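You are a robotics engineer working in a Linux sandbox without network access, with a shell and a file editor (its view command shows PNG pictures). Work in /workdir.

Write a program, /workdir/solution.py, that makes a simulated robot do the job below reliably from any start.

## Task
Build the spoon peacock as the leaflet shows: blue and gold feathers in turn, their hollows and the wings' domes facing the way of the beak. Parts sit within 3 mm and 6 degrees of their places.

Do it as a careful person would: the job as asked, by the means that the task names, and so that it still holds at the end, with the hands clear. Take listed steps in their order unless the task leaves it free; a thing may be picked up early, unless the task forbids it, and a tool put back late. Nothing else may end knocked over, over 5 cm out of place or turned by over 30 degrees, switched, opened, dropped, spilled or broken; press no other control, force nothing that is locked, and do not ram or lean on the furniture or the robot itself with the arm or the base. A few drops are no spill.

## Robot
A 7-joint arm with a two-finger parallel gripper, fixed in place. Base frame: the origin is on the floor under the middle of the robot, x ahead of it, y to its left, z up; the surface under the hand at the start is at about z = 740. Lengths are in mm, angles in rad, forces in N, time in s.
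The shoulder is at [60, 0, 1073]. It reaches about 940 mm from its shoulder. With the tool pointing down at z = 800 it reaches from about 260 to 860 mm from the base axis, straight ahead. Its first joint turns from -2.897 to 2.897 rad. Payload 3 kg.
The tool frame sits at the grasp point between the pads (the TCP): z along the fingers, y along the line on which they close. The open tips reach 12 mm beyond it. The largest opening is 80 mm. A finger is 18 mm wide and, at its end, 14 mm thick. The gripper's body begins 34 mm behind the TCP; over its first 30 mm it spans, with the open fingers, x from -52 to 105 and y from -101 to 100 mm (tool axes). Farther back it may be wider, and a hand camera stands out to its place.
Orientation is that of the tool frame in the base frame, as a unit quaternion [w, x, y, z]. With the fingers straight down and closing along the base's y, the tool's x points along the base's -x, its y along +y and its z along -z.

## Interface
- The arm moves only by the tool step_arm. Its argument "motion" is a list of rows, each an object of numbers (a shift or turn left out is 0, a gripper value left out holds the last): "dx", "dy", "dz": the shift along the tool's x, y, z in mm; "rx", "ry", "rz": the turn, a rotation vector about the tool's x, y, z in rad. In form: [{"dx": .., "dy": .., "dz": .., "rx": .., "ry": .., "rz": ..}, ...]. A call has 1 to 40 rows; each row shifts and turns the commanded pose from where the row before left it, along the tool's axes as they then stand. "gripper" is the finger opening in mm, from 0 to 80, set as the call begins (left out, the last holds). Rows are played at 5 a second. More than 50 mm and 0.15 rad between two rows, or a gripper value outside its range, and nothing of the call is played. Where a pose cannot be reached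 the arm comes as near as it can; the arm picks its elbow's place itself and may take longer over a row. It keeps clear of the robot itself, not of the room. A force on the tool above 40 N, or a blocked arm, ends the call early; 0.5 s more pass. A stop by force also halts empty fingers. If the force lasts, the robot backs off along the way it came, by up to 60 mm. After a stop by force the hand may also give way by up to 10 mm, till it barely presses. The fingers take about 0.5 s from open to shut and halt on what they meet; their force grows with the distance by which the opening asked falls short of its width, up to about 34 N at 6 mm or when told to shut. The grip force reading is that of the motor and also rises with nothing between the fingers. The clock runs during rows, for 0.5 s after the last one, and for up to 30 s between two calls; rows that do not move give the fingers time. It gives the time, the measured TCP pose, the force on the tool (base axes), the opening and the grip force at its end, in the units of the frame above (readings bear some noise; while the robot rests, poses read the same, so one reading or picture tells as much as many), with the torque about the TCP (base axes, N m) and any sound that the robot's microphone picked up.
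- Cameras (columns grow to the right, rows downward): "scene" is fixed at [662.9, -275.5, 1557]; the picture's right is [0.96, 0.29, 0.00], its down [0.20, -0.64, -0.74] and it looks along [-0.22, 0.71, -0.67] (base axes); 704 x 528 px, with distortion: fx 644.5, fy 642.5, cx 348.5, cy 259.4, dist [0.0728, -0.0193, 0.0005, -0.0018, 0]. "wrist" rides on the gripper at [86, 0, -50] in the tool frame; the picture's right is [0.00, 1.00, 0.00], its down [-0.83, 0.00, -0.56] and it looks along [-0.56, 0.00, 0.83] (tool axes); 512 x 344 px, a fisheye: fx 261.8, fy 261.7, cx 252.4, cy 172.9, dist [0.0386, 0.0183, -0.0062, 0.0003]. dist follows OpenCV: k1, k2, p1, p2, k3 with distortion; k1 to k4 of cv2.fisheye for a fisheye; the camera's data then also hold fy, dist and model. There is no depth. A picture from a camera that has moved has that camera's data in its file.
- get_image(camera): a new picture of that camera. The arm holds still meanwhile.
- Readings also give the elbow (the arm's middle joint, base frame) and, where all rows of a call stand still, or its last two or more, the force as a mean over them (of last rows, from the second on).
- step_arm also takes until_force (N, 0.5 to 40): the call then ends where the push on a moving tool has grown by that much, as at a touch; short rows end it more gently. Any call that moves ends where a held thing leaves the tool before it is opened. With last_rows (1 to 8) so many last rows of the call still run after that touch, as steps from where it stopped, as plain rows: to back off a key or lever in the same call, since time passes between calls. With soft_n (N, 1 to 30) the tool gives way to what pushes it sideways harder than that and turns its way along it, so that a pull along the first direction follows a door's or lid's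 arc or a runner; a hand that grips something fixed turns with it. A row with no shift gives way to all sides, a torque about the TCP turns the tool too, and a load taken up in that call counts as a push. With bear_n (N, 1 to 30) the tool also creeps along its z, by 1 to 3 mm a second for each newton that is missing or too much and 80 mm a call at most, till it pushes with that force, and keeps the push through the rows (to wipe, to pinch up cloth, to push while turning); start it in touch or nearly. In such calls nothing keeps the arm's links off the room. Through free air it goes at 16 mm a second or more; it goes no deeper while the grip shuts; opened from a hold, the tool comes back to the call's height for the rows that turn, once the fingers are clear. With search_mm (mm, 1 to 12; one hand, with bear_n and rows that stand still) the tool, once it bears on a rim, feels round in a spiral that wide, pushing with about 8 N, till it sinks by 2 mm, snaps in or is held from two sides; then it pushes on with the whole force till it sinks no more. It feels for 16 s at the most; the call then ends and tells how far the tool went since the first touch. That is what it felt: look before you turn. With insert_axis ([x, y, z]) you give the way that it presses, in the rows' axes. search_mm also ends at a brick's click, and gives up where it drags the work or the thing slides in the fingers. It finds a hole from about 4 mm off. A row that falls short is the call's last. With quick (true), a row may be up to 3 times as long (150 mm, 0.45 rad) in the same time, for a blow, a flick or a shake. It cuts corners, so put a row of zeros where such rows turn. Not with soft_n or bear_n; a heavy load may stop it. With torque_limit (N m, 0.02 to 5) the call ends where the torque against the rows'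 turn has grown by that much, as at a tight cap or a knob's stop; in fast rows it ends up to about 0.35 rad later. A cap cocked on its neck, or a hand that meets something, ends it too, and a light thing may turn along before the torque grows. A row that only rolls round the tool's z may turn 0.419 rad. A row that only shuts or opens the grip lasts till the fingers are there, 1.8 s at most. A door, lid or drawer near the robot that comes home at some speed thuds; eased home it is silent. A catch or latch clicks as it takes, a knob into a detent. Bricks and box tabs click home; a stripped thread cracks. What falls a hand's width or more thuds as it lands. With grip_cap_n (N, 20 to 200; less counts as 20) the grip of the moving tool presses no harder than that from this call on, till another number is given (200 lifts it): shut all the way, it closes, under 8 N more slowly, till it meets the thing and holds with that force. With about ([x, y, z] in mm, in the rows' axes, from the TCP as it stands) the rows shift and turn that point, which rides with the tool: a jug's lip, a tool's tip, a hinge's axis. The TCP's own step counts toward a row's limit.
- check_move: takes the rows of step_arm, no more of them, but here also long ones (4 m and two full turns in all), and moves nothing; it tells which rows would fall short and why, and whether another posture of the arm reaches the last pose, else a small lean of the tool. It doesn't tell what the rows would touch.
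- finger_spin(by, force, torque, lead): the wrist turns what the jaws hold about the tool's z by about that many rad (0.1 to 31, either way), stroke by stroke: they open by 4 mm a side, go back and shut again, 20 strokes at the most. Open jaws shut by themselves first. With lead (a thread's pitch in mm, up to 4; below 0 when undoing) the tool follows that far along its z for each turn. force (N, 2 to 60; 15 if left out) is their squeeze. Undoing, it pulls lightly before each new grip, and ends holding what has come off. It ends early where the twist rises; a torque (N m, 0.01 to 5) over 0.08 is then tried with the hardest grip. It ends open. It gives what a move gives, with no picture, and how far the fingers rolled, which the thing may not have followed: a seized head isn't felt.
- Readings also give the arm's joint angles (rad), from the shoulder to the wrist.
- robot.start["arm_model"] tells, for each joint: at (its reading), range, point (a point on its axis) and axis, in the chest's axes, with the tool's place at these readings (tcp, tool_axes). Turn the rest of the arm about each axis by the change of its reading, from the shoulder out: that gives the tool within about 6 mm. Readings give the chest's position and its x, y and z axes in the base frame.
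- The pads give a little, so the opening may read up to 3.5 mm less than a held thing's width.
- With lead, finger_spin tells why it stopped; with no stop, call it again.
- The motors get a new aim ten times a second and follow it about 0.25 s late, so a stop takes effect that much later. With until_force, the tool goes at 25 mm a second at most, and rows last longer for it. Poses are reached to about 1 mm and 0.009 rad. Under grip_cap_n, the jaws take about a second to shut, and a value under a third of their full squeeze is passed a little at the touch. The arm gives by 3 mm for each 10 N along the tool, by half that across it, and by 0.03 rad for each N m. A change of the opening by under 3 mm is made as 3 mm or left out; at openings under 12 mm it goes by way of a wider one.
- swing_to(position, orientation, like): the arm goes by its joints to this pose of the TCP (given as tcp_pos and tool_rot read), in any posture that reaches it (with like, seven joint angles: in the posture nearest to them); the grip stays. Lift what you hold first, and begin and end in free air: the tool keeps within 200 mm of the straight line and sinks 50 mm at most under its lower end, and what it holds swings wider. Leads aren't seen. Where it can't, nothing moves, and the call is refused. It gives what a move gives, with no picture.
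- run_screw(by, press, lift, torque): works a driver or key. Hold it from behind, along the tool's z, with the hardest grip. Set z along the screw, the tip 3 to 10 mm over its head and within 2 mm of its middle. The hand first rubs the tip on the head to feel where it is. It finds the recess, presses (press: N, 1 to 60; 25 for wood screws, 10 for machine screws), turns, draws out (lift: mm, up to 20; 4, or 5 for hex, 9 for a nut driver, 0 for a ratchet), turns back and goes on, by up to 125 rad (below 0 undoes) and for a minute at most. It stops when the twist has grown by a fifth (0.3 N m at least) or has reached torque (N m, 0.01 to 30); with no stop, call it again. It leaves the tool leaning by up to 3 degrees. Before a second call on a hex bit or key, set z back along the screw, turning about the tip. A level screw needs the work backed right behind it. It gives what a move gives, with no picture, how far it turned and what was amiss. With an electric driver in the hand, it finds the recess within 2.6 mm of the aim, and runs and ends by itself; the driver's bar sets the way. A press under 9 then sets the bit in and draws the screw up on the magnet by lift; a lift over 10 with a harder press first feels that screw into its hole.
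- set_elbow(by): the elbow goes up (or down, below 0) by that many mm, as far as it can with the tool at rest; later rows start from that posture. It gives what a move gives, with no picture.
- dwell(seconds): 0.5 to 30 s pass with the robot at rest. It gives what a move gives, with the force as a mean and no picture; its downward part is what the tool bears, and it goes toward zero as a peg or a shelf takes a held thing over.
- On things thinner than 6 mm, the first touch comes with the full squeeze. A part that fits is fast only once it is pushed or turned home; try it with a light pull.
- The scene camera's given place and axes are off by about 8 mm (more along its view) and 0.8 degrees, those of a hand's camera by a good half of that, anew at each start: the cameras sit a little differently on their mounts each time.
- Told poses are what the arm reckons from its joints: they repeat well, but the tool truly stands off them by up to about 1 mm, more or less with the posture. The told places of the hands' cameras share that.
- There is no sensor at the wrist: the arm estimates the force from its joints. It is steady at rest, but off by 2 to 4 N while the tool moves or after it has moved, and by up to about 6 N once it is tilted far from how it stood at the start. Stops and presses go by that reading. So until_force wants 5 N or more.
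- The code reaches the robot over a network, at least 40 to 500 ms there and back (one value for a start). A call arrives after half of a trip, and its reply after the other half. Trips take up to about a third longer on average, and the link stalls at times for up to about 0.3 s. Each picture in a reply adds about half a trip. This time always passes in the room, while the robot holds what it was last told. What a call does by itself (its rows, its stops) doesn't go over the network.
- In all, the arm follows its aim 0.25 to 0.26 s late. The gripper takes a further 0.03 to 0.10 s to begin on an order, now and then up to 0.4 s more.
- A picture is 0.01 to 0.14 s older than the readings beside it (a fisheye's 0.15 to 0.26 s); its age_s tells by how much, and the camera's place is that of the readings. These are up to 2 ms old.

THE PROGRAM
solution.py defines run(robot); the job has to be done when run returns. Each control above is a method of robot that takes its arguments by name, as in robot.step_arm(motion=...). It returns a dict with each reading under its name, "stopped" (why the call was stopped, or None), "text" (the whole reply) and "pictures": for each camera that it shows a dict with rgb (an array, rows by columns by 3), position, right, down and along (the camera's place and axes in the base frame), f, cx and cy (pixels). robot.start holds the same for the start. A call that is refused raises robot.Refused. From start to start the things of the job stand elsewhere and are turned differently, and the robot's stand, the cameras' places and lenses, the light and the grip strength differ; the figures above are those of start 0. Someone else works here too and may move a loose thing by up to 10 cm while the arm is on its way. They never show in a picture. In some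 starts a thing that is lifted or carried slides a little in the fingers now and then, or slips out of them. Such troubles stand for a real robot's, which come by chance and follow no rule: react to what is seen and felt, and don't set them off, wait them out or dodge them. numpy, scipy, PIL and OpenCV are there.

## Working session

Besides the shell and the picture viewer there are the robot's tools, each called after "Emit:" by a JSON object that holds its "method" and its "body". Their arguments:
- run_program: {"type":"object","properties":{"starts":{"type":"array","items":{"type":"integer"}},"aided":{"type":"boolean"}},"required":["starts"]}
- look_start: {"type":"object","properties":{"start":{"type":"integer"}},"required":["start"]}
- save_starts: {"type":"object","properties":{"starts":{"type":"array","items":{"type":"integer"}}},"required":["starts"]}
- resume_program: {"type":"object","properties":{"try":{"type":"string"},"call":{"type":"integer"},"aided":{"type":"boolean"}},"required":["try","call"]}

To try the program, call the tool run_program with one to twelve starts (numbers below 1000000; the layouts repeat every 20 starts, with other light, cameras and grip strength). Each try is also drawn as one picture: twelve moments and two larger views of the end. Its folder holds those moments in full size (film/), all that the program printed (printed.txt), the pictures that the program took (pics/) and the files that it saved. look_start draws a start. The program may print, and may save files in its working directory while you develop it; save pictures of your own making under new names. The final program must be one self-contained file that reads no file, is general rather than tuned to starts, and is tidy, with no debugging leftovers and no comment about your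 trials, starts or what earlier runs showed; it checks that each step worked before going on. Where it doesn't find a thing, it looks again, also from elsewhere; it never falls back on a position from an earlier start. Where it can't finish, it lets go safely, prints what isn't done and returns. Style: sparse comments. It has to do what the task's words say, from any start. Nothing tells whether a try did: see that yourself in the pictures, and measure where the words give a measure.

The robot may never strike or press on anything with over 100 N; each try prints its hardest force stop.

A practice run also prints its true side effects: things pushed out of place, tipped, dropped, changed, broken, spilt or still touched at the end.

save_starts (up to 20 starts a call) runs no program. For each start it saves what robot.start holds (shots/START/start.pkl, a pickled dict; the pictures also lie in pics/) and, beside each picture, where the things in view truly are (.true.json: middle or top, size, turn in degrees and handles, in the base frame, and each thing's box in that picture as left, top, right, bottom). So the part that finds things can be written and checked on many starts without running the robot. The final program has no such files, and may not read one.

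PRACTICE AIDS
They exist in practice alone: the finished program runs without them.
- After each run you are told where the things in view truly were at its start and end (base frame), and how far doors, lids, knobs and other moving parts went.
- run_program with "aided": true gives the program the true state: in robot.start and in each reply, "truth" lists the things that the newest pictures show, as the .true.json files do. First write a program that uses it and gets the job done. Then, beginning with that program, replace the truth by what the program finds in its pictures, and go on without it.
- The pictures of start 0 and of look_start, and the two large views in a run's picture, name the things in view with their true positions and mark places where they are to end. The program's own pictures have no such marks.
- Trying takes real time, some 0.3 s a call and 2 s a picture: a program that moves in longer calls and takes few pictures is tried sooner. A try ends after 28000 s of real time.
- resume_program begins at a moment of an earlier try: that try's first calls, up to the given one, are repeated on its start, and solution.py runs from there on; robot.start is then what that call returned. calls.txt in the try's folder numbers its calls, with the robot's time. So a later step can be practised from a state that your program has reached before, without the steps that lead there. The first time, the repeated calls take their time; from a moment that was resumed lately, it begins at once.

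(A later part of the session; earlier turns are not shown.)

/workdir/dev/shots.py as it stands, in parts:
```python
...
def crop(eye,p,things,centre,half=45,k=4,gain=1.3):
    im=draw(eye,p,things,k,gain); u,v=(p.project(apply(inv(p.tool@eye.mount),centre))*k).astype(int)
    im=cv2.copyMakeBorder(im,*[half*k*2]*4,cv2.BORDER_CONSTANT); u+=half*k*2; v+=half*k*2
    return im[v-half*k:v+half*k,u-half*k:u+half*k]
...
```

```bash
cd /workdir; cat src/g_job.py src/i_handle.py
```

```text
# ---------------------------------------------------------------- the job

TABLE = 740.0


class Job:
    def __init__(self, robot):
        shapes = make_shapes()
        self.room = Room(TABLE)
        self.arm = Arm(robot, self.room)
        self.eye = Eye(robot, self.arm, self.room)
        self.block, self.rack, self.plinth, self.leaflet = (
            Thing(name, shapes[name]) for name in ("block", "rack", "plinth", "leaflet"))
        self.parts = make_parts(shapes, self.block, self.rack, self.plinth)
        self.body, self.neck = self.parts[-5], self.parts[-2]
        self.stale, self.surveys, self.losses, self.site = True, 0, 0, None
        self.random = np.random.default_rng(0)
        camera = robot.start["pictures"]["scene"]
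        ahead = camera["position"] + camera["along"] * (TABLE - camera["position"][2]) / camera["along"][2]
        self.finder = Finder(self.eye, 620 * unit(ahead[:2]))

    def group(self, thing):
        return [thing] + [p for p in self.parts if p is not thing and p.rides(thing)]

    def slack(self, thing, scale=1.0):
        if thing is self.leaflet:
            return np.multiply((8, 3, 1, 0.5, 0.2, 1.2), scale), EYE
        if thing.parent is self.arm:
            return np.multiply((0.6, 0.5, 0.6, 1.2, 0.6, 0.7), scale), inv(thing.local)
        if isinstance(thing, Part) and thing.place and thing.place.depth < 2:
            return np.multiply((1.5, 1.5, 0.1, 0.1, 0.1, 0.1), scale), thing.pivot
        if isinstance(thing, Part) and thing.place:
            return np.multiply((0.25, 0.25, 0.3) + (thing.play,) * 3, scale), thing.pivot
        if isinstance(thing, Part):
            pivot = shift(*apply(thing.pose, thing.shape.middle)) @ rz(bearing(thing.pose[:, 2]))
            return np.multiply((1.5, 1.5, 0.2, 1.5, 0.25, 1.5), scale), inv(thing.pose) @ pivot
        return level(2 * scale, scale, 0.3)

    # ------------------------------------------------------------ looking

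    def usable(self, poses, gap=25, spare=0.15):
        """Those of the poses that the arm reaches with room to spare."""
        arm = self.arm
        q, rooms = arm.chain.postures(np.array(poses))
        cloud, load = self.room.cloud(arm.carried()), arm.load()
        for pose, room, balls in zip(poses, rooms, arm.chain.balls(q)):
            off_base = np.hypot(*apply(pose, (114, 0, -80))[:2]) > 200
            if off_base and room > spare and self.room.clearance([pose], arm.opening, cloud, balls[None], load)[0] > gap:
                yield pose

    def view(self, point, distance, yaw, lean):
        """The tool's pose for a look at the point; at yaw 0 the camera is on the robot's side."""
        tool = hand((0, 0, 0), bearing(point) + 180 + yaw, lean)
        camera = tool @ self.eye.mount
        return shift(*(point - camera[:3, 3] - distance * camera[:3, 2])) @ tool

    def look_at(self, point, distance, angles):
        changes = sorted(itertools.product((0, 0.5), (0, 40, 80, 140), (0, 15, -15, 30, -28)),
                         key=lambda change: np.abs(change) @ (6, 1 / 45, 1 / 15))
        pictures = []
        for yaw, lean in angles:
            poses = [self.view(point, distance + more, yaw - yaw * less, lean + back) for less, more, back in changes]
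            with suppress(NoWay):
                self.arm.reach(itertools.islice(self.usable(poses), 0, 10, 3))
                pictures.append(self.eye.look())
        return pictures

    def sweep(self, rings):
        arm, pictures = self.arm, []
        arm.go(raised(arm.aim, max(0, TABLE + 400 - arm.aim[2, 3])))
        way = np.sign(bearing(self.finder.centre) - bearing(arm.aim[:2, 3])) or 1
        for reach, lean, angles in rings:
            for angle in angles:
                arm.travel(rz(bearing(self.finder.centre) + way * angle) @ hand((reach, 0, TABLE + 400), 180, lean))
                pictures.append(self.eye.look())
            way = -way
        return pictures

    def choose(self, pictures, thing, candidates, scale=3):
        """Takes the candidate pose whose edges show best."""
        results = []
        for merit, thing.pose in candidates:
            if merit > 0.7 * candidates[0][0]:
                self.eye.fit(pictures, {thing: self.slack(thing, scale)})
                results.append((merit + np.mean([self.eye.score(pictures, [t]) for t in self.group(thing)]), thing.pose))
        thing.pose = max(results, key=lambda result: result[0])[1]

    def survey(self):
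        """Finds the boards and the leaflet: anywhere at first, and later near where they were."""
        self.surveys += 1
        aside = (0, 8, -8)[self.surveys % 3 - 1]
        pictures = self.sweep(((520, -24, np.add((-45, -15, 15, 45), aside)), (700, -10, np.add((-32, 0, 32), aside))))
        boards = [self.block, self.rack, self.plinth]
        if self.eye.doubt:
            self.room.things.clear()
            for k, board in enumerate(boards):
                self.room.things += self.group(board)
                self.choose(pictures, board, self.finder.boards(pictures, board, self.finder.centre, 720))
                self.eye.fit(pictures, {b: self.slack(b, 3) for b in boards[:k + 1]}, False, 1.0, 5)
            self.room.things.append(self.leaflet)
            self.choose(pictures, self.leaflet, self.finder.sheet(pictures), 2)
            self.calibrate()
        else:
            for thing in boards + [self.leaflet]:
                self.recover(pictures, thing)
        self.room.stakes += [corner for b in boards for corner in apply(b.pose, b.shape.corners[:8])]
        self.room.stakes += list(apply(self.leaflet.pose, [(-210, 0, 0), (210, 0, 0)]))
        return pictures

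    def recover(self, pictures, thing):
        """Finds a board or the leaflet that may have been moved a little."""
        last, things = thing.pose, self.room.things
        self.room.things = [t for t in things if not t.rides(thing)]
        found = self.finder.sheet(pictures) if thing is self.leaflet else self.finder.boards(pictures, thing, last[:2, 3], 170)
        self.room.things = things
        aligned = -0.3 if thing is self.plinth else 0.5  # The plinth can swing round in the fingers.
        poses = [pose for _, pose in found
                 if np.linalg.norm((pose - last)[:2, 3]) < 170 and pose[:, 0] @ last[:, 0] > aligned]
        self.choose(pictures, thing, [(1, pose) for pose in [last] + poses])
        if self.eye.score(pictures, [thing]) < 0.25:
            thing.pose = last
            raise Moved(f"the {thing.name} was not found")

    def calibrate(self):
        """Finds how the camera sits on the hand, from close looks at the block and the plinth."""
        pictures, slacks = [], {}
        for board in (self.block, self.plinth):
            pictures += self.look_at(apply(board.pose, (0, 0, 45)), 215, ((-60, 0), (0, -30), (80, 0), (0, 10)))
            slacks[board] = self.slack(board, 2)
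        self.eye.fit(pictures, slacks, False, 1.0, 10)
        slacks.update({p: self.slack(p) for p in self.parts if p.parent is self.block})
        if min(self.eye.fit(pictures, slacks, False, 1.0)[:2]) < 0.5:
            raise Moved("the boards are not where they seemed to be")
        self.eye.doubt = 0.0

    def refit(self, pictures, thing, scale=1.0, slacks=()):
        """Fits a thing, and what bears it, where it was last seen."""
        stack = thing.stack()
        for part in stack[1:]:
            part.local = part.rest
        scores = self.eye.fit(pictures, {**{t: self.slack(t, scale) for t in stack}, **dict(slacks)})
        if max(scores[0] - 0.05, self.eye.score(pictures, stack)) < (0.25 if isinstance(stack[0], Part) else 0.35):
            raise self.lose(stack[0], "is not where it was")
        return scores[len(stack) - 1]

    def forget(self, thing):
        """Has a part, or else all the boards, looked for again."""
        if isinstance(thing, Part):
            self.room.things.remove(thing)
        else:
            self.stale = True

    def lose(self, thing, why):
        """Forgets where the thing is, and returns the trouble to raise."""
        self.forget(thing)
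        return (Trouble if isinstance(thing, Part) else Moved)(f"the {thing.name} {why}")

    def study(self, thing):
        """Measures a standing thing and what it stands on, from two sides. Returns how well it showed."""
        middle = apply(thing.pose, (thing.shape.corners.min(0) + thing.shape.corners.max(0)) / 2)
        pictures = self.look_at(middle, 185, ((-40, 0), (40, 10)))
        if thing.parent is None:
            return self.refit(pictures, thing, 1.5)
        places = [thing.place]
        if thing.fallen and thing.kind in ("feather", "wing"):
            edge_on = (bearing(thing.pose[:, 0]) - bearing(middle) + 90) % 180 - 90
            pictures += self.look_at(middle, 160, ((edge_on, 0), (edge_on - 180 * np.sign(edge_on), 0)))
            places.append(thing.place.turned(180))
        spread, pivot = self.slack(thing, 1.3)
        spread[2], results = min(2, thing.place.depth / 5), []
        for place, height in itertools.product(places, np.arange(0, thing.place.depth, 7)):
            thing.stand(place, shift(z=height))
            score = self.refit(pictures, thing, 1, {thing: (spread, pivot)})
            results.append((score - 0.06 * np.sign(height), place, thing.local))
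        score, thing.place, thing.rest = max(results, key=lambda result: result[0])
        thing.local = thing.rest
        return score

    def find_standing(self, part, reach):
        """Looks whether the part stands in a place that is within reach of where it was last seen."""
        last = part.pose
        for place in [part.seat] + self.perches(part):
            offset = part.offset(place)
            near = min(np.hypot(*offset[:2]), np.linalg.norm((last - place.pose)[:2, 3])) < reach
            if near and np.linalg.norm(offset[3:]) < 20 + reach:
                part.stand(place)
                self.room.things.append(part)
                if self.study(part) > 0.4:
                    return True
                self.room.things.remove(part)
                part.parent, part.local, part.place = None, last, None
        return False

    def find_lying(self, part, spot):
        """The best match for the part in close looks at a spot: its merit and pose."""
        spot = np.r_[spot[:2], self.room.ground(spot[None])]
        pictures = self.look_at(spot, 200, ((0, -30), (65, -5), (-65, -5)))
        last, rests = part.pose, RESTS[part.kind]
        found = self.finder.strays(pictures, part, rests, spot, 75, 1.5) if len(pictures) > 1 else []
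        if not found or found[0][0] <= 0:
            return 0.0, last
        found = [(merit, pose) for merit, pose in found if merit > 0.5 * found[0][0]]
        guesses = found[:4 + 2 * len(rests)]
        guesses += [(merit, self.room.settled(part.shape, pose, 12 if part.kind == "body" else 36)) for merit, pose in guesses]
        guesses += [(found[0][0], last)] * int(np.linalg.norm(apply(last, part.shape.middle) - spot) < 50)
        results = self.match(pictures, part, guesses, (9, 9, 0, 0, 0, 3))
        for guesses, slack in self.every_turn(part, found):
            if max(merit for merit, _ in results) < SURE.get(part.kind, 0.8):
                results += self.match(pictures, part, guesses, slack)
        return max(results, key=lambda result: result[0])

    def every_turn(self, part, found):
        """Rounds of guesses, each with its slack, for where a blot does not tell how the part lies.

        A bulky part can lie in many ways. A slender one can lean on a board.
        """
        def at(spot, bed, way):
            return shift(*(spot - apply(way, shape.middle))[:2], bed - lowest(shape, way)) @ way

        shape = part.shape
        blots = {round(lowest(shape, pose)): (merit, apply(pose, shape.middle)) for merit, pose in found[::-1]}
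        flat = [rz(yaw) @ rest for rest in RESTS[part.kind] for yaw in range(0, 360, 20)]
        if part.kind in ("fan", "body"):
            anyhow = map(frame, Rotation.random(250, self.random).as_matrix())
            for ways, slack in ((flat, (10, 10, 0, 0, 0, 8)), (anyhow, (10, 10, 7, 10, 10, 10))):
                yield [(merit, at(spot, bed, way)) for way in ways for bed, (merit, spot) in blots.items()], slack
            return
        ring = lathe([(np.ptp(shape.corners[:, 2]) / 2 + 12, 0)], 36)
        for merit, spot in sorted(blots.values(), key=lambda blot: -blot[0]):
            board = self.room.ground(spot + ring) > TABLE
            if 0 < board.mean() < 0.7:
                tilts = [turn(angle * unit(np.cross(board @ ring, (0, 0, 1)))) for angle in np.radians((15, 32, 50))]
                yield [(merit, at(spot, TABLE, tilt @ way)) for tilt in tilts for way in flat], (10, 10, 4, 7, 7, 8)

    def match(self, pictures, part, guesses, slack):
        """Refines the best of the guesses (merit and pose) at how a part lies."""
        for count in (24, 8):
            scores = []
            for k, (merit, part.pose) in enumerate(guesses):
                self.eye.search(pictures, part, slack, self.slack(part)[1])
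                scores.append(self.eye.score(pictures, [part]) + merit / 2)
                guesses[k] = merit, part.pose
            guesses, slack = ranked(guesses, scores, count), np.maximum(slack, (0, 0, 3, 4, 1, 4)) * 0.7
        results = []
        for merit, part.pose in guesses:
            self.eye.fit(pictures, {part: self.slack(part, 3)})
            free, part.pose = part.pose, self.room.settled(part.shape, part.pose, 12)
            for propped in (0, 1, 3):
                part.pose = free if propped == 3 else part.pose
                spread, pivot = self.slack(part)
                score = self.eye.fit(pictures, {part: (spread + propped * np.array((0, 0, 1, 1.2, 1.2, 0)), pivot)})[0]
                results.append((score + merit / 2 - 0.02 * propped - self.doubt(pictures, part), part.pose))
        return results

    def doubt(self, pictures, part):
        """What speaks against a lying pose: it floats, it sinks in, its colour is off or one picture alone shows it."""
        points, (spot, channels) = apply(part.pose, part.shape.corners), TINTS.get(part.name, (None, None))
        gap = (points[:, 2] - self.room.ground(points)).min()
        pale = spot is not None and self.eye.tint(pictures, apply(part.pose, spot), channels) < 0.45
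        second = sorted(self.eye.score([picture], [part]) for picture in pictures)[-2]
        return 0.02 * max(gap - 1, 0) + 0.04 * max(-gap - 1, 0) + 0.3 * pale + max(0.25 - second, 0)

    def spots(self, part, pictures):
        """Spots that are worth a closer look: around where the part was last seen, or anywhere in the pictures."""
        def marked(pictures, centre, reach, count):
            for _, pose in self.finder.strays(pictures, part, RESTS[part.kind][:3], centre, reach, 2.5):
                spot = apply(pose, part.shape.middle)
                if count and all(np.linalg.norm((spot - other)[:2]) > 50 for other in part.searched):
< truncated lines 271-364 >
... * height) @ start for height in [*np.arange(4, lift + 8, 4), lift + 15] + [lift + 26] * 2])
        if not place:
            return
        picture, local = self.eye.look(), part.local
        try:
            self.refit([picture], place.owner)
        except Moved:
            arm.go(start, step=4, until_force=10)
            self.let_go(part, place)
            raise
        part.unsure = arm.width > 20 and self.fit_held(picture, part, 2) > 2.2  # A bowl can swing about its rim.
        part.local = part.local if part.unsure else local

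    def let_go(self, part, place):
        self.arm.go(self.arm.pose)
        self.arm.release(part.grips[-1].opening, place.owner)
        if place.depth:
            part.stand(part.seat if place.key == part.seat.key else place)
        else:
            part.pose = self.room.settled(part.shape, part.pose, 10)
            part.lie(self.room)
        self.arm.go(self.arm.aim @ shift(z=-45), step=15)

    def lay(self, part, beds):
        goals = [bed.pose @ inv(part.local) for bed in beds]
        index = self.arm.reach([raised(goal, 25) for goal in goals])
        self.arm.go(raised(goals[index], -3.5), step=5, until_force=8)
        self.let_go(part, beds[index])
        self.forget(part)

    def rake(self, part):
        arm = self.arm
        pose, move = self.raking(part)
        arm.grip(0)
        arm.travel(pose @ shift(z=-30))
        arm.go(raised(pose, 7), step=10, until_force=10)
        arm.go(raised(pose, -7), step=1.5, until_force=8)
        arm.go(raised(arm.pose, -2.5))
        start = arm.aim
        arm.go(shift(*move) @ start, step=5, until_force=14)
        part.pose = shift(*(arm.pose - start)[:2, 3]) @ part.pose
        self.forget(part)
        arm.go(raised(arm.pose, 6), raised(arm.pose, 6) @ shift(z=-30), step=10)

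    def fit_held(self, picture, part, swing):
        """Fits the part in the fingers, also as if it had slid downward. Returns how far its tip is from where it was."""
        start, results = part.local, []
        down = unit((part.down - self.arm.pose[2, :3]) * (1, 0, 1))
        roll = 6 if self.arm.width > 20 else 0.9  # A bowl that is held by its rim can roll.
        for slide in (0, 2, 6, 10, 14, 18):
            part.local = shift(*down * slide) @ start
            spread = (0.7, 0.9, 2.5, 2, 1.5 * swing, roll) if slide else (0.4, 0.5, 0.4, 1.2, swing, 0.7)
            pivot = inv(part.local) @ ry(np.degrees(np.arctan2(down[0], down[2])))
            score = self.eye.fit([picture], {part: (spread, pivot)})[0]
            results.append((score - part.trust * np.sign(slide), part.local))
        part.local = max(results, key=lambda result: result[0])[1]
        return np.linalg.norm(apply(part.local, part.tip) - apply(start, part.tip))

    def inspect(self, part):
        """Measures how the part sits in the fingers, with the white leaflet behind it where that is in reach."""
        arm, sheet = self.arm, self.leaflet.pose
        tip = apply(part.local, part.tip)
        options = []
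        spots = itertools.product((-130, -60, 0, 60, 130), (70, 130))
        for (x, height), lean, distance in itertools.product(spots, range(0, 61, 15), (60, 110, 170)):
            tool = sheet @ hand((0, 0, 0), -90, lean)
            sight = tool[:3, :3] @ unit(tip - self.eye.mount[:3, 3])
            spot = apply(sheet, (x, height / np.tan(np.radians(60)), height))
            tool = shift(*(spot - distance * sight - apply(tool, tip))) @ tool
            if sight[2] < -0.15:
                hang = 250 * (1 - (tool @ part.local)[2, 2])
                options.append((distance + hang + abs(x) / 3 + np.linalg.norm((tool - arm.pose)[:3, 3]) / 4, tool))
        poses = [tool for _, tool in sorted(options, key=lambda option: option[0])]
        steps = [shift(*sheet[:3, :3] @ step) for step in ((0, 0, 0), (13, 0, 17), (-13, 0, 32))]
        poses = (pose for pose in self.usable(poses, 26) if len(list(self.usable(steps @ pose, 15))) == 3)
        try:
            arm.reach(itertools.islice(poses, 0, 12, 4))
        except NoWay:
            steps = []
        pose, pictures = arm.aim, [self.eye.look()]
        for step in steps[1:]:
            arm.go(step @ pose)
            pictures.append(self.eye.look())
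        # The print moves from picture to picture and the part does not, so the brightest of them wipes the print out.
        blank = Picture({**pictures[0].lens, "rgb": np.max([p.rgb for p in pictures], axis=0)}, arm.pose, arm.opening)
        moved = self.fit_held(blank, part, 1.3)
        if moved > 3:
            self.eye.fit([blank], {part: self.slack(part)})
        elif moved < 2:
            part.trust = max(part.trust, 0.05)
        if part.tang:
            shape, part.shape = part.shape, part.tang
            self.eye.fit([blank], {part: ((0, 0, 0, 0.3, 1.5, 0), inv(part.local))})
            part.shape = shape
        part.grips[-1].pose, arm.width, part.unsure = inv(part.local), arm.opening, False

    def insert(self, part, place, failures):
        """Brings the part over its place by eye and pushes it in.

        The camera is poor at telling how far off the tip is. The height at which a miss is stopped tells that.
        """
        arm, measured = self.arm, part.local
        sight = unit(apply(measured, part.tip) - self.eye.mount[:3, 3])
        steepness = -sight @ measured[:3, 2]

        def over(height):
            return place.pose @ shift(z=height) @ inv(part.local)

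        arm.travel(over(place.depth + 28))
        pictures = [self.eye.look()]
        self.refit(pictures, place.owner)
        slid = abs(arm.opening - arm.width) > 0.35 or not failures and self.fit_held(pictures[0], part, 0.6) > 4
        part.local, part.unsure = measured, True
        if slid:
            part.trust = 0
            raise Trouble(f"the {part.name} seems to have slid in the fingers")
        tries = AROUND if part.kind in ("tube", "body") else [ASIDE[part.misses[place.key] % len(ASIDE)]]
        if arm.go(over(place.depth + 11), step=5 if part.trust else 2, until_force=10):
            self.refit(pictures + [self.eye.look()], place.owner)
            for aside in tries:
                part.local = shift(*measured[:3, :2] @ aside) @ measured
                free = arm.creep([over(place.depth + gap) for gap in (5.5, 1.5)], apply(part.local, part.tip))
                if free:
                    self.push(part, place)
                if part.offset(place)[2] < max(place.drop + 2.5, place.depth - 5.5):
                    return self.let_go(part, place)
                if not free or aside is tries[-1]:
                    break
                arm.go(raised(arm.pose, 6), step=3)
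        error = part.offset(place)[2] - place.depth
        if part.tang and place is part.seat:
            error = max(error, 0)
        part.local = shift(*error * (sight / steepness if steepness > 0.5 else -measured[:3, 2])) @ measured
        part.trust = 0.12
        part.misses[place.key] += 1
        self.withdraw(part, place)
        raise Trouble(f"the {part.name} did not go in")

    def push(self, part, place):
        """Pushes the held part in by stages, and watches whether the place gives way."""
        arm, height = self.arm, part.offset(place)[2]
        for stage in range(3):
            entering = height > place.depth - 2.5
            goal = place.depth - 5.5 - place.push / 2 if entering else place.drop - place.push
            arm.go(shift(*place.pose[:3, 2] * (goal - height)) @ arm.aim, step=1.2 if entering else 3,
                   until_force=8 + 2 * place.push)
            try:
                self.refit([self.eye.look()], place.owner, 1.5)
            except Moved:
                self.withdraw(part, place)
                raise
            height = part.offset(place)[2]
            if not place.drop + 1.5 < height < place.depth - 2.5:
                break

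    def withdraw(self, part, place):
        rise = max(10, place.depth + 26 - part.offset(place)[2])
        self.arm.go(shift(*place.pose[:3, 2] * rise) @ self.arm.aim, step=6)

    def press(self, part):
        """Takes a part that stands too high in its seat and pushes it home."""
        grip = part.grips[(self.rate_at(part) * self.rate_at(part, part.seat)).argmax()]
        self.take(part, grip)
        part.grips.append(grip)
        self.push(part, Place(part.seat.owner, part.seat.local, part.seat.depth + 20, part.seat.push + 1))
        self.let_go(part, part.seat)

    def set_plinth(self):
        """Brings the plinth to where the hand has room for all that is left to do."""
        self.site = self.plinth.pose
        plan = self.plinth_plan()
        if plan is None:
            return self.study(self.plinth)
        self.site = plan[1][-1]
        self.move_plinth(*plan)

    def move_plinth(self, grip, way):
        arm, plinth = self.arm, self.plinth
        lift = 0 if self.body.rides(plinth) else 7
        self.take(plinth, grip)
        poses = [raised(pose, lift) @ grip.pose for pose in way]
        there, steps = False, poses[::2 if lift else 1] + poses[-1:] * 2
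        with suppress(Slipped):
            arm.go(poses[0], step=3)
            there = all(arm.play(steps[k:k + 5]) for k in range(0, len(steps), 5))
        with suppress(Slipped):
            arm.go(raised(arm.aim, poses[0][2, 3] - lift - arm.aim[2, 3]), step=2, until_force=20)
        arm.release(grip.opening, None)
        plinth.pose = shift(*plinth.pose[:2, 3], way[0][2, 3]) @ rz(bearing(plinth.pose[:, 0]))
        arm.go(arm.aim @ shift(z=-50))
        self.study(plinth)
        if not there:
            raise Trouble("the plinth did not get to its place")

    # ------------------------------------------------------------ the steps

    def park(self, part):
        """Lays a loose part aside if the tail would grow over it."""
        if self.access(part) < 0.3:
            grip, beds = self.parking(part)
            self.pick(part, grip)
            self.lay(part, beds)

    def make_room(self, part):
        """Moves the plinth out of the hand's way or, where that does not help, draws a lying part into the open."""
        if part.place:
            return self.set_plinth()
        part.snags += 1
        plan = part.snags % 2 and self.plinth_aside(part)
        if plan:
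            self.move_plinth(*plan)
            self.forget(part)
        else:
            self.rake(part)

    def seated(self, part):
        return part in self.room.things and part.place is part.seat and (inv(part.seat.local) @ part.rest)[2, 3] < 2

    def advance(self, part, failures):
        """Takes the part one place further."""
        if part.place is part.seat:
            self.press(part)
        else:
            if self.arm.held is not part:
                plan = self.plan(part, failures)
                if plan is None or not part.place and failures % 4 == 3:
                    return self.make_room(part)
                part.goal, failures = plan[1], 0
                self.pick(part, plan[0])
            unsure = part.unsure and part.goal.depth
            if unsure:
                self.inspect(part)
            if unsure or failures:
                part.goal = (self.plan(part, failures) or (None, part.goal))[1]
            if not part.goal.depth:
                return self.lay(part, [part.goal])
            self.insert(part, part.goal, failures)
        if self.study(part) < 0.3:
            raise self.lose(part, "is not where it was put")

    def look_over(self):
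        """Looks whether all that can come loose is still in its seat."""
        pictures = self.look_at(apply(self.plinth.pose, (0, 0, 130)), 260, ((-45, 15), (0, 30), (45, 15)))
        self.refit(pictures, self.plinth)
        for part in self.parts:
            if part.kind not in ("fan", "tube") and self.refit(pictures, part) < 0.3 and self.study(part) < 0.3:
                raise self.lose(part, "has left its seat")

    def unload(self):
        """Sets down what the hand holds."""
        arm, part = self.arm, self.arm.held
        beds = self.beds(part) if isinstance(part, Part) else []
        with suppress(NoWay):
            return self.lay(part, ranked(beds, [self.rate_at(part, bed)[-1] for bed in beds]))
        arm.go(raised(arm.aim, TABLE - 3 - lowest(part.shape, part.pose)), step=5, until_force=8)
        arm.release(min(arm.opening + 14, 80), None)
        self.forget(part)
        arm.go(arm.aim @ shift(z=-45), step=15)

    def attempt(self, step, *arguments, ready=False):
        """Runs a step, unless ready only once everything has been found; returns whether it worked."""
        try:
            if not ready:
                self.take_stock()
            step(*arguments)
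            return True
        except Slipped as slip:
            print(slip)
            if self.arm.held:
                self.attempt(self.unload, ready=True)
            else:
                self.forget(slip.thing)
        except (Trouble, ValueError) as trouble:
            print(trouble)
            self.stale |= isinstance(trouble, Moved)
        return False

    def build(self):
        if not any(self.attempt(self.set_plinth) for _ in range(10)):
            return
        for _ in range(3):
            self.attempt(self.park, self.neck)
            if self.arm.held:
                self.attempt(self.unload, ready=True)
        tries, failures = Counter(), 0
        while max(tries.values(), default=0) < 30 and self.losses < 5:
            part, held = next((p for p in self.parts if not self.seated(p)), None), self.arm.held
            displaced = np.linalg.norm((self.plinth.pose - self.site)[:2] * (100, 100, 0, 1)) > 30
            tries[part] += 1
            if held and (held is not part or failures > 5):
                self.attempt(self.unload, ready=True)
            elif self.stale:
                self.attempt(self.take_stock)
            elif part and part.place and not held and displaced:
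                self.attempt(self.set_plinth)
            elif part:
                worked = self.attempt(self.advance, part, failures)
                failures = 0 if worked else 1 if self.arm.held is not held else failures + 1
            elif self.attempt(self.look_over):
                return

    def finish(self):
        """Empties the hand, draws it back and tells what is not done."""
        for _ in range(3):
            if self.arm.held:
                self.attempt(self.unload, ready=True)
        self.attempt(self.arm.travel, rz(bearing(self.finder.centre)) @ hand((430, 0, TABLE + 380), 180), ready=True)
        missing = [part.name for part in self.parts if not self.seated(part)]
        print("Not in place: " + ", ".join(missing) if missing else "The peacock is built.")


def run(robot):
    job = Job(robot)
    try:
        job.build()
    except robot.Refused as refusal:
        print("a call was refused:", refusal)
    finally:
        job.finish()
```

```bash
cd /workdir; python dev/strip.py 039_start409 1008 1075; cat dev/strip.py; ls runs/039_start409/pics | wc -l
```

```text
import glob,os,sys,numpy as np
from PIL import Image,ImageDraw
run,t0,t1=sys.argv[1],float(sys.argv[2]),float(sys.argv[3])
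fs=sorted(glob.glob(f'/workdir/runs/{run}/pics/*_wrist.png'),key=lambda f:int(os.path.basename(f).split('_')[0]))
g=[c for c in (l.split() for l in open(f'/workdir/runs/{run}/calls.txt')) if c[-1]=='get_image']
sel=[(f,c) for f,c in zip(fs[-len(g):],g) if t0<float(c[1])<t1]
W=Image.new('RGB',(384*5,258*((len(sel)+4)//5)))
for i,(f,c) in enumerate(sel):
    im=Image.open(f).resize((384,258)); ImageDraw.Draw(im).text((4,4),f"{os.path.basename(f)[:4]} c{c[0]} {c[1]}",fill='yellow'); W.paste(im,(384*(i%5),258*(i//5)))
W.save('/workdir/v/a.png')
830
```

View /workdir/v/a.png

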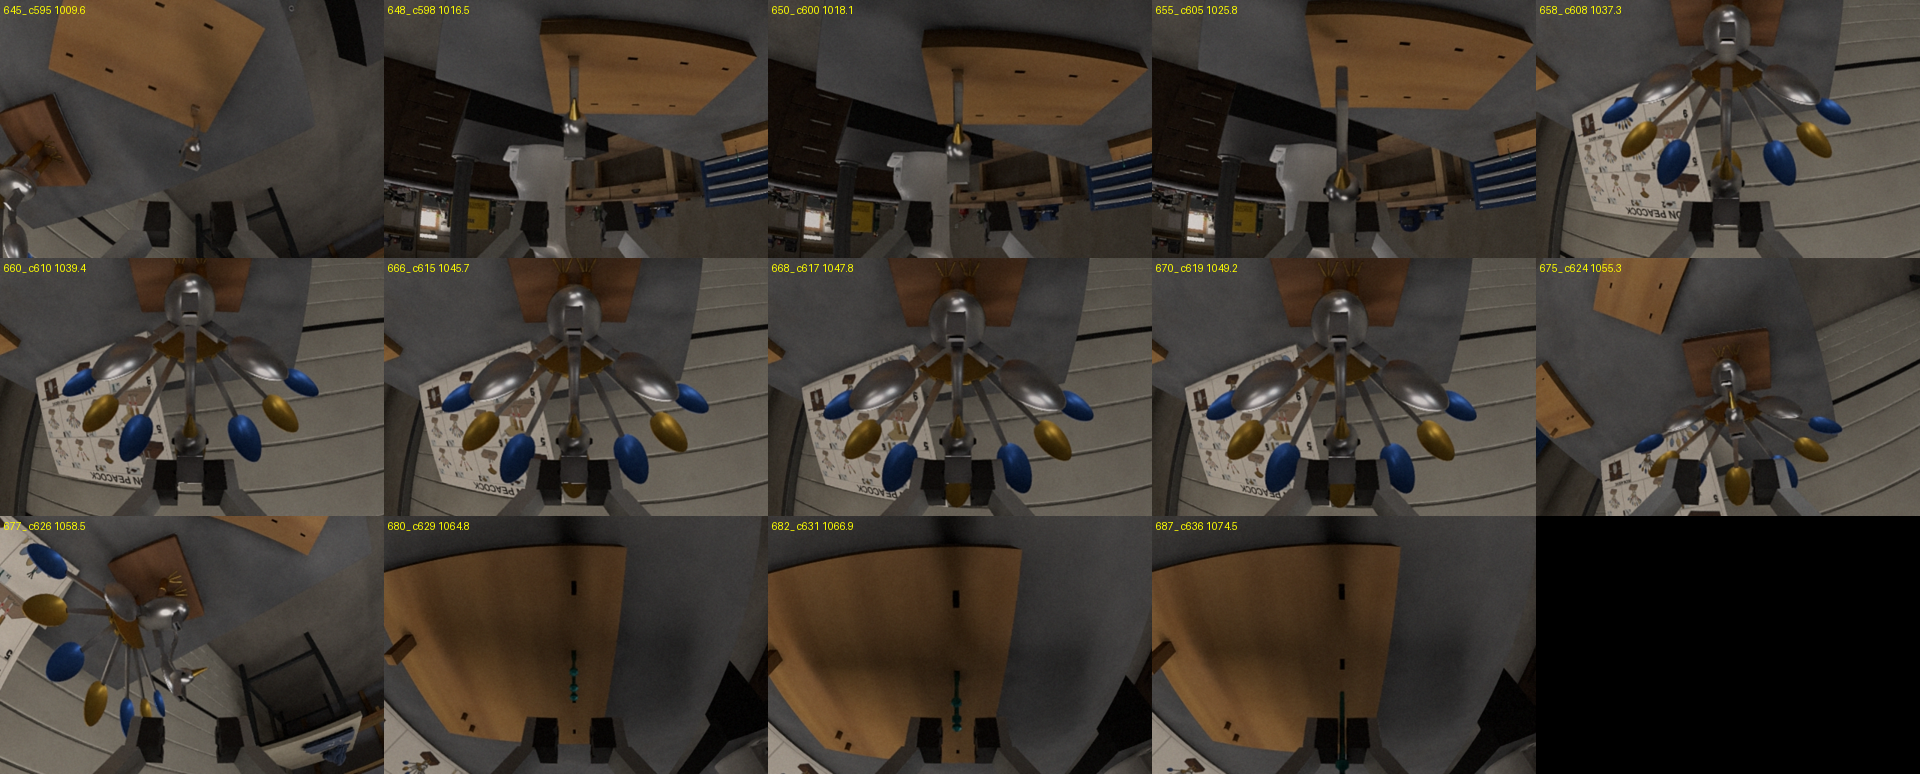

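```bash
cd /workdir; python - <<'E'
from PIL import Image
import glob
d='runs/039_start409/pics/'
def f(n): return glob.glob(d+f'{n}_wrist.png')[0]
W=Image.new('RGB',(1800,1000))
for i,(n,box) in enumerate([(660,(203,20,303,120)),(666,(203,30,303,130)),(668,(203,40,303,140)),(670,(203,40,303,140)),(675,(203,110,303,210)),(677,(170,80,290,200))]):
    W.paste(Image.open(f(n)).crop(box).resize((500,500),Image.BICUBIC),(600*(i%3),500*(i//3)))
W.save('v/b.png')
E
python dev/strip.py 039_start409 1105 1170; awk '$1>=1030 && $1<=1066' runs/039_start409/log.txt | cut -c1-220 | head -60
```

```text
1037.2 c608    fit [204] plinth 0.69 [-0.  -0.7 -0.1 -0.   0.   0. ] body 0.60 [ 0.2  0.2  0.1  0.2 -0.  -0.1]
1037.2 c608     fit_held 2.01
1039.3 c610    fit [204, 205] plinth 0.72 [-0.3 -0.4 -0.   0.   0.  -0.1] body 0.58 [ 0.3 -0.3 -0.1 -1.3 -0.2 -0.1]
1043.2 c613    creep [0.3 0.1 0.2] [ 0.6 -0.1  0.1] [ 0.5 -0.   0.2]
1045.6 c615    fit [206] plinth 0.71 [-0.3  0.4 -0.1 -0.   0.   0. ] body 0.56 [ 0.2 -0.  -0.1 -0.6  0.1 -0. ]
1045.6 c615      at [-0.2  0.8 10.1 -0.4 -0.3 -0.4] F [-1.  -0.1  0.4]
1047.7 c617    fit [207] plinth 0.70 [ 0.3 -0.9  0.1 -0.   0.   0.1] body 0.58 [ 0.4 -0.   0.   0.3 -0.5 -0. ]
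1047.7 c617      at [-1.   2.1  2.1 -1.3  0.1 -0.3] F [ 2.1 -0.7 11.4]
1049.2 c619    fit [208] plinth 0.72 [-0.3  0.2 -0.  -0.   0.   0. ] body 0.60 [ 0.3  0.1 -0.1  0.8 -0.2  0.1]
1049.2 c619      at [-2.1  2.4  1.8 -1.6  0.1 -0.4] F [ 0.9 -1.1 22.4]
1053.2 c622    [ 0.  0. -0. -0. -0.  0.] q [-0.3 -0.1  0.5  2.5 -0.7  0.4  1.2] F [ 1.1 -0.6 -0.7]
1053.2 c622 study neck
1058.4 c626     study 0.35
1058.4 c626    [-0.   0.3 -0.6  0.1 -4.1 -1.7] 
1058.4 c626 plan crest 
1058.4 c626    grip 0 to neck [ 0.  -4.  88.5  0.   0.   0. ]
1058.4 c626 take crest 
1064.7 c629    fit [211] block 0.75 [-0.6 -1.3 -0.2 -0.  -0.  -0.2] crest 0.60 [ 0.  -0.1  0.1 -1.2 -0.1  0. ]
```

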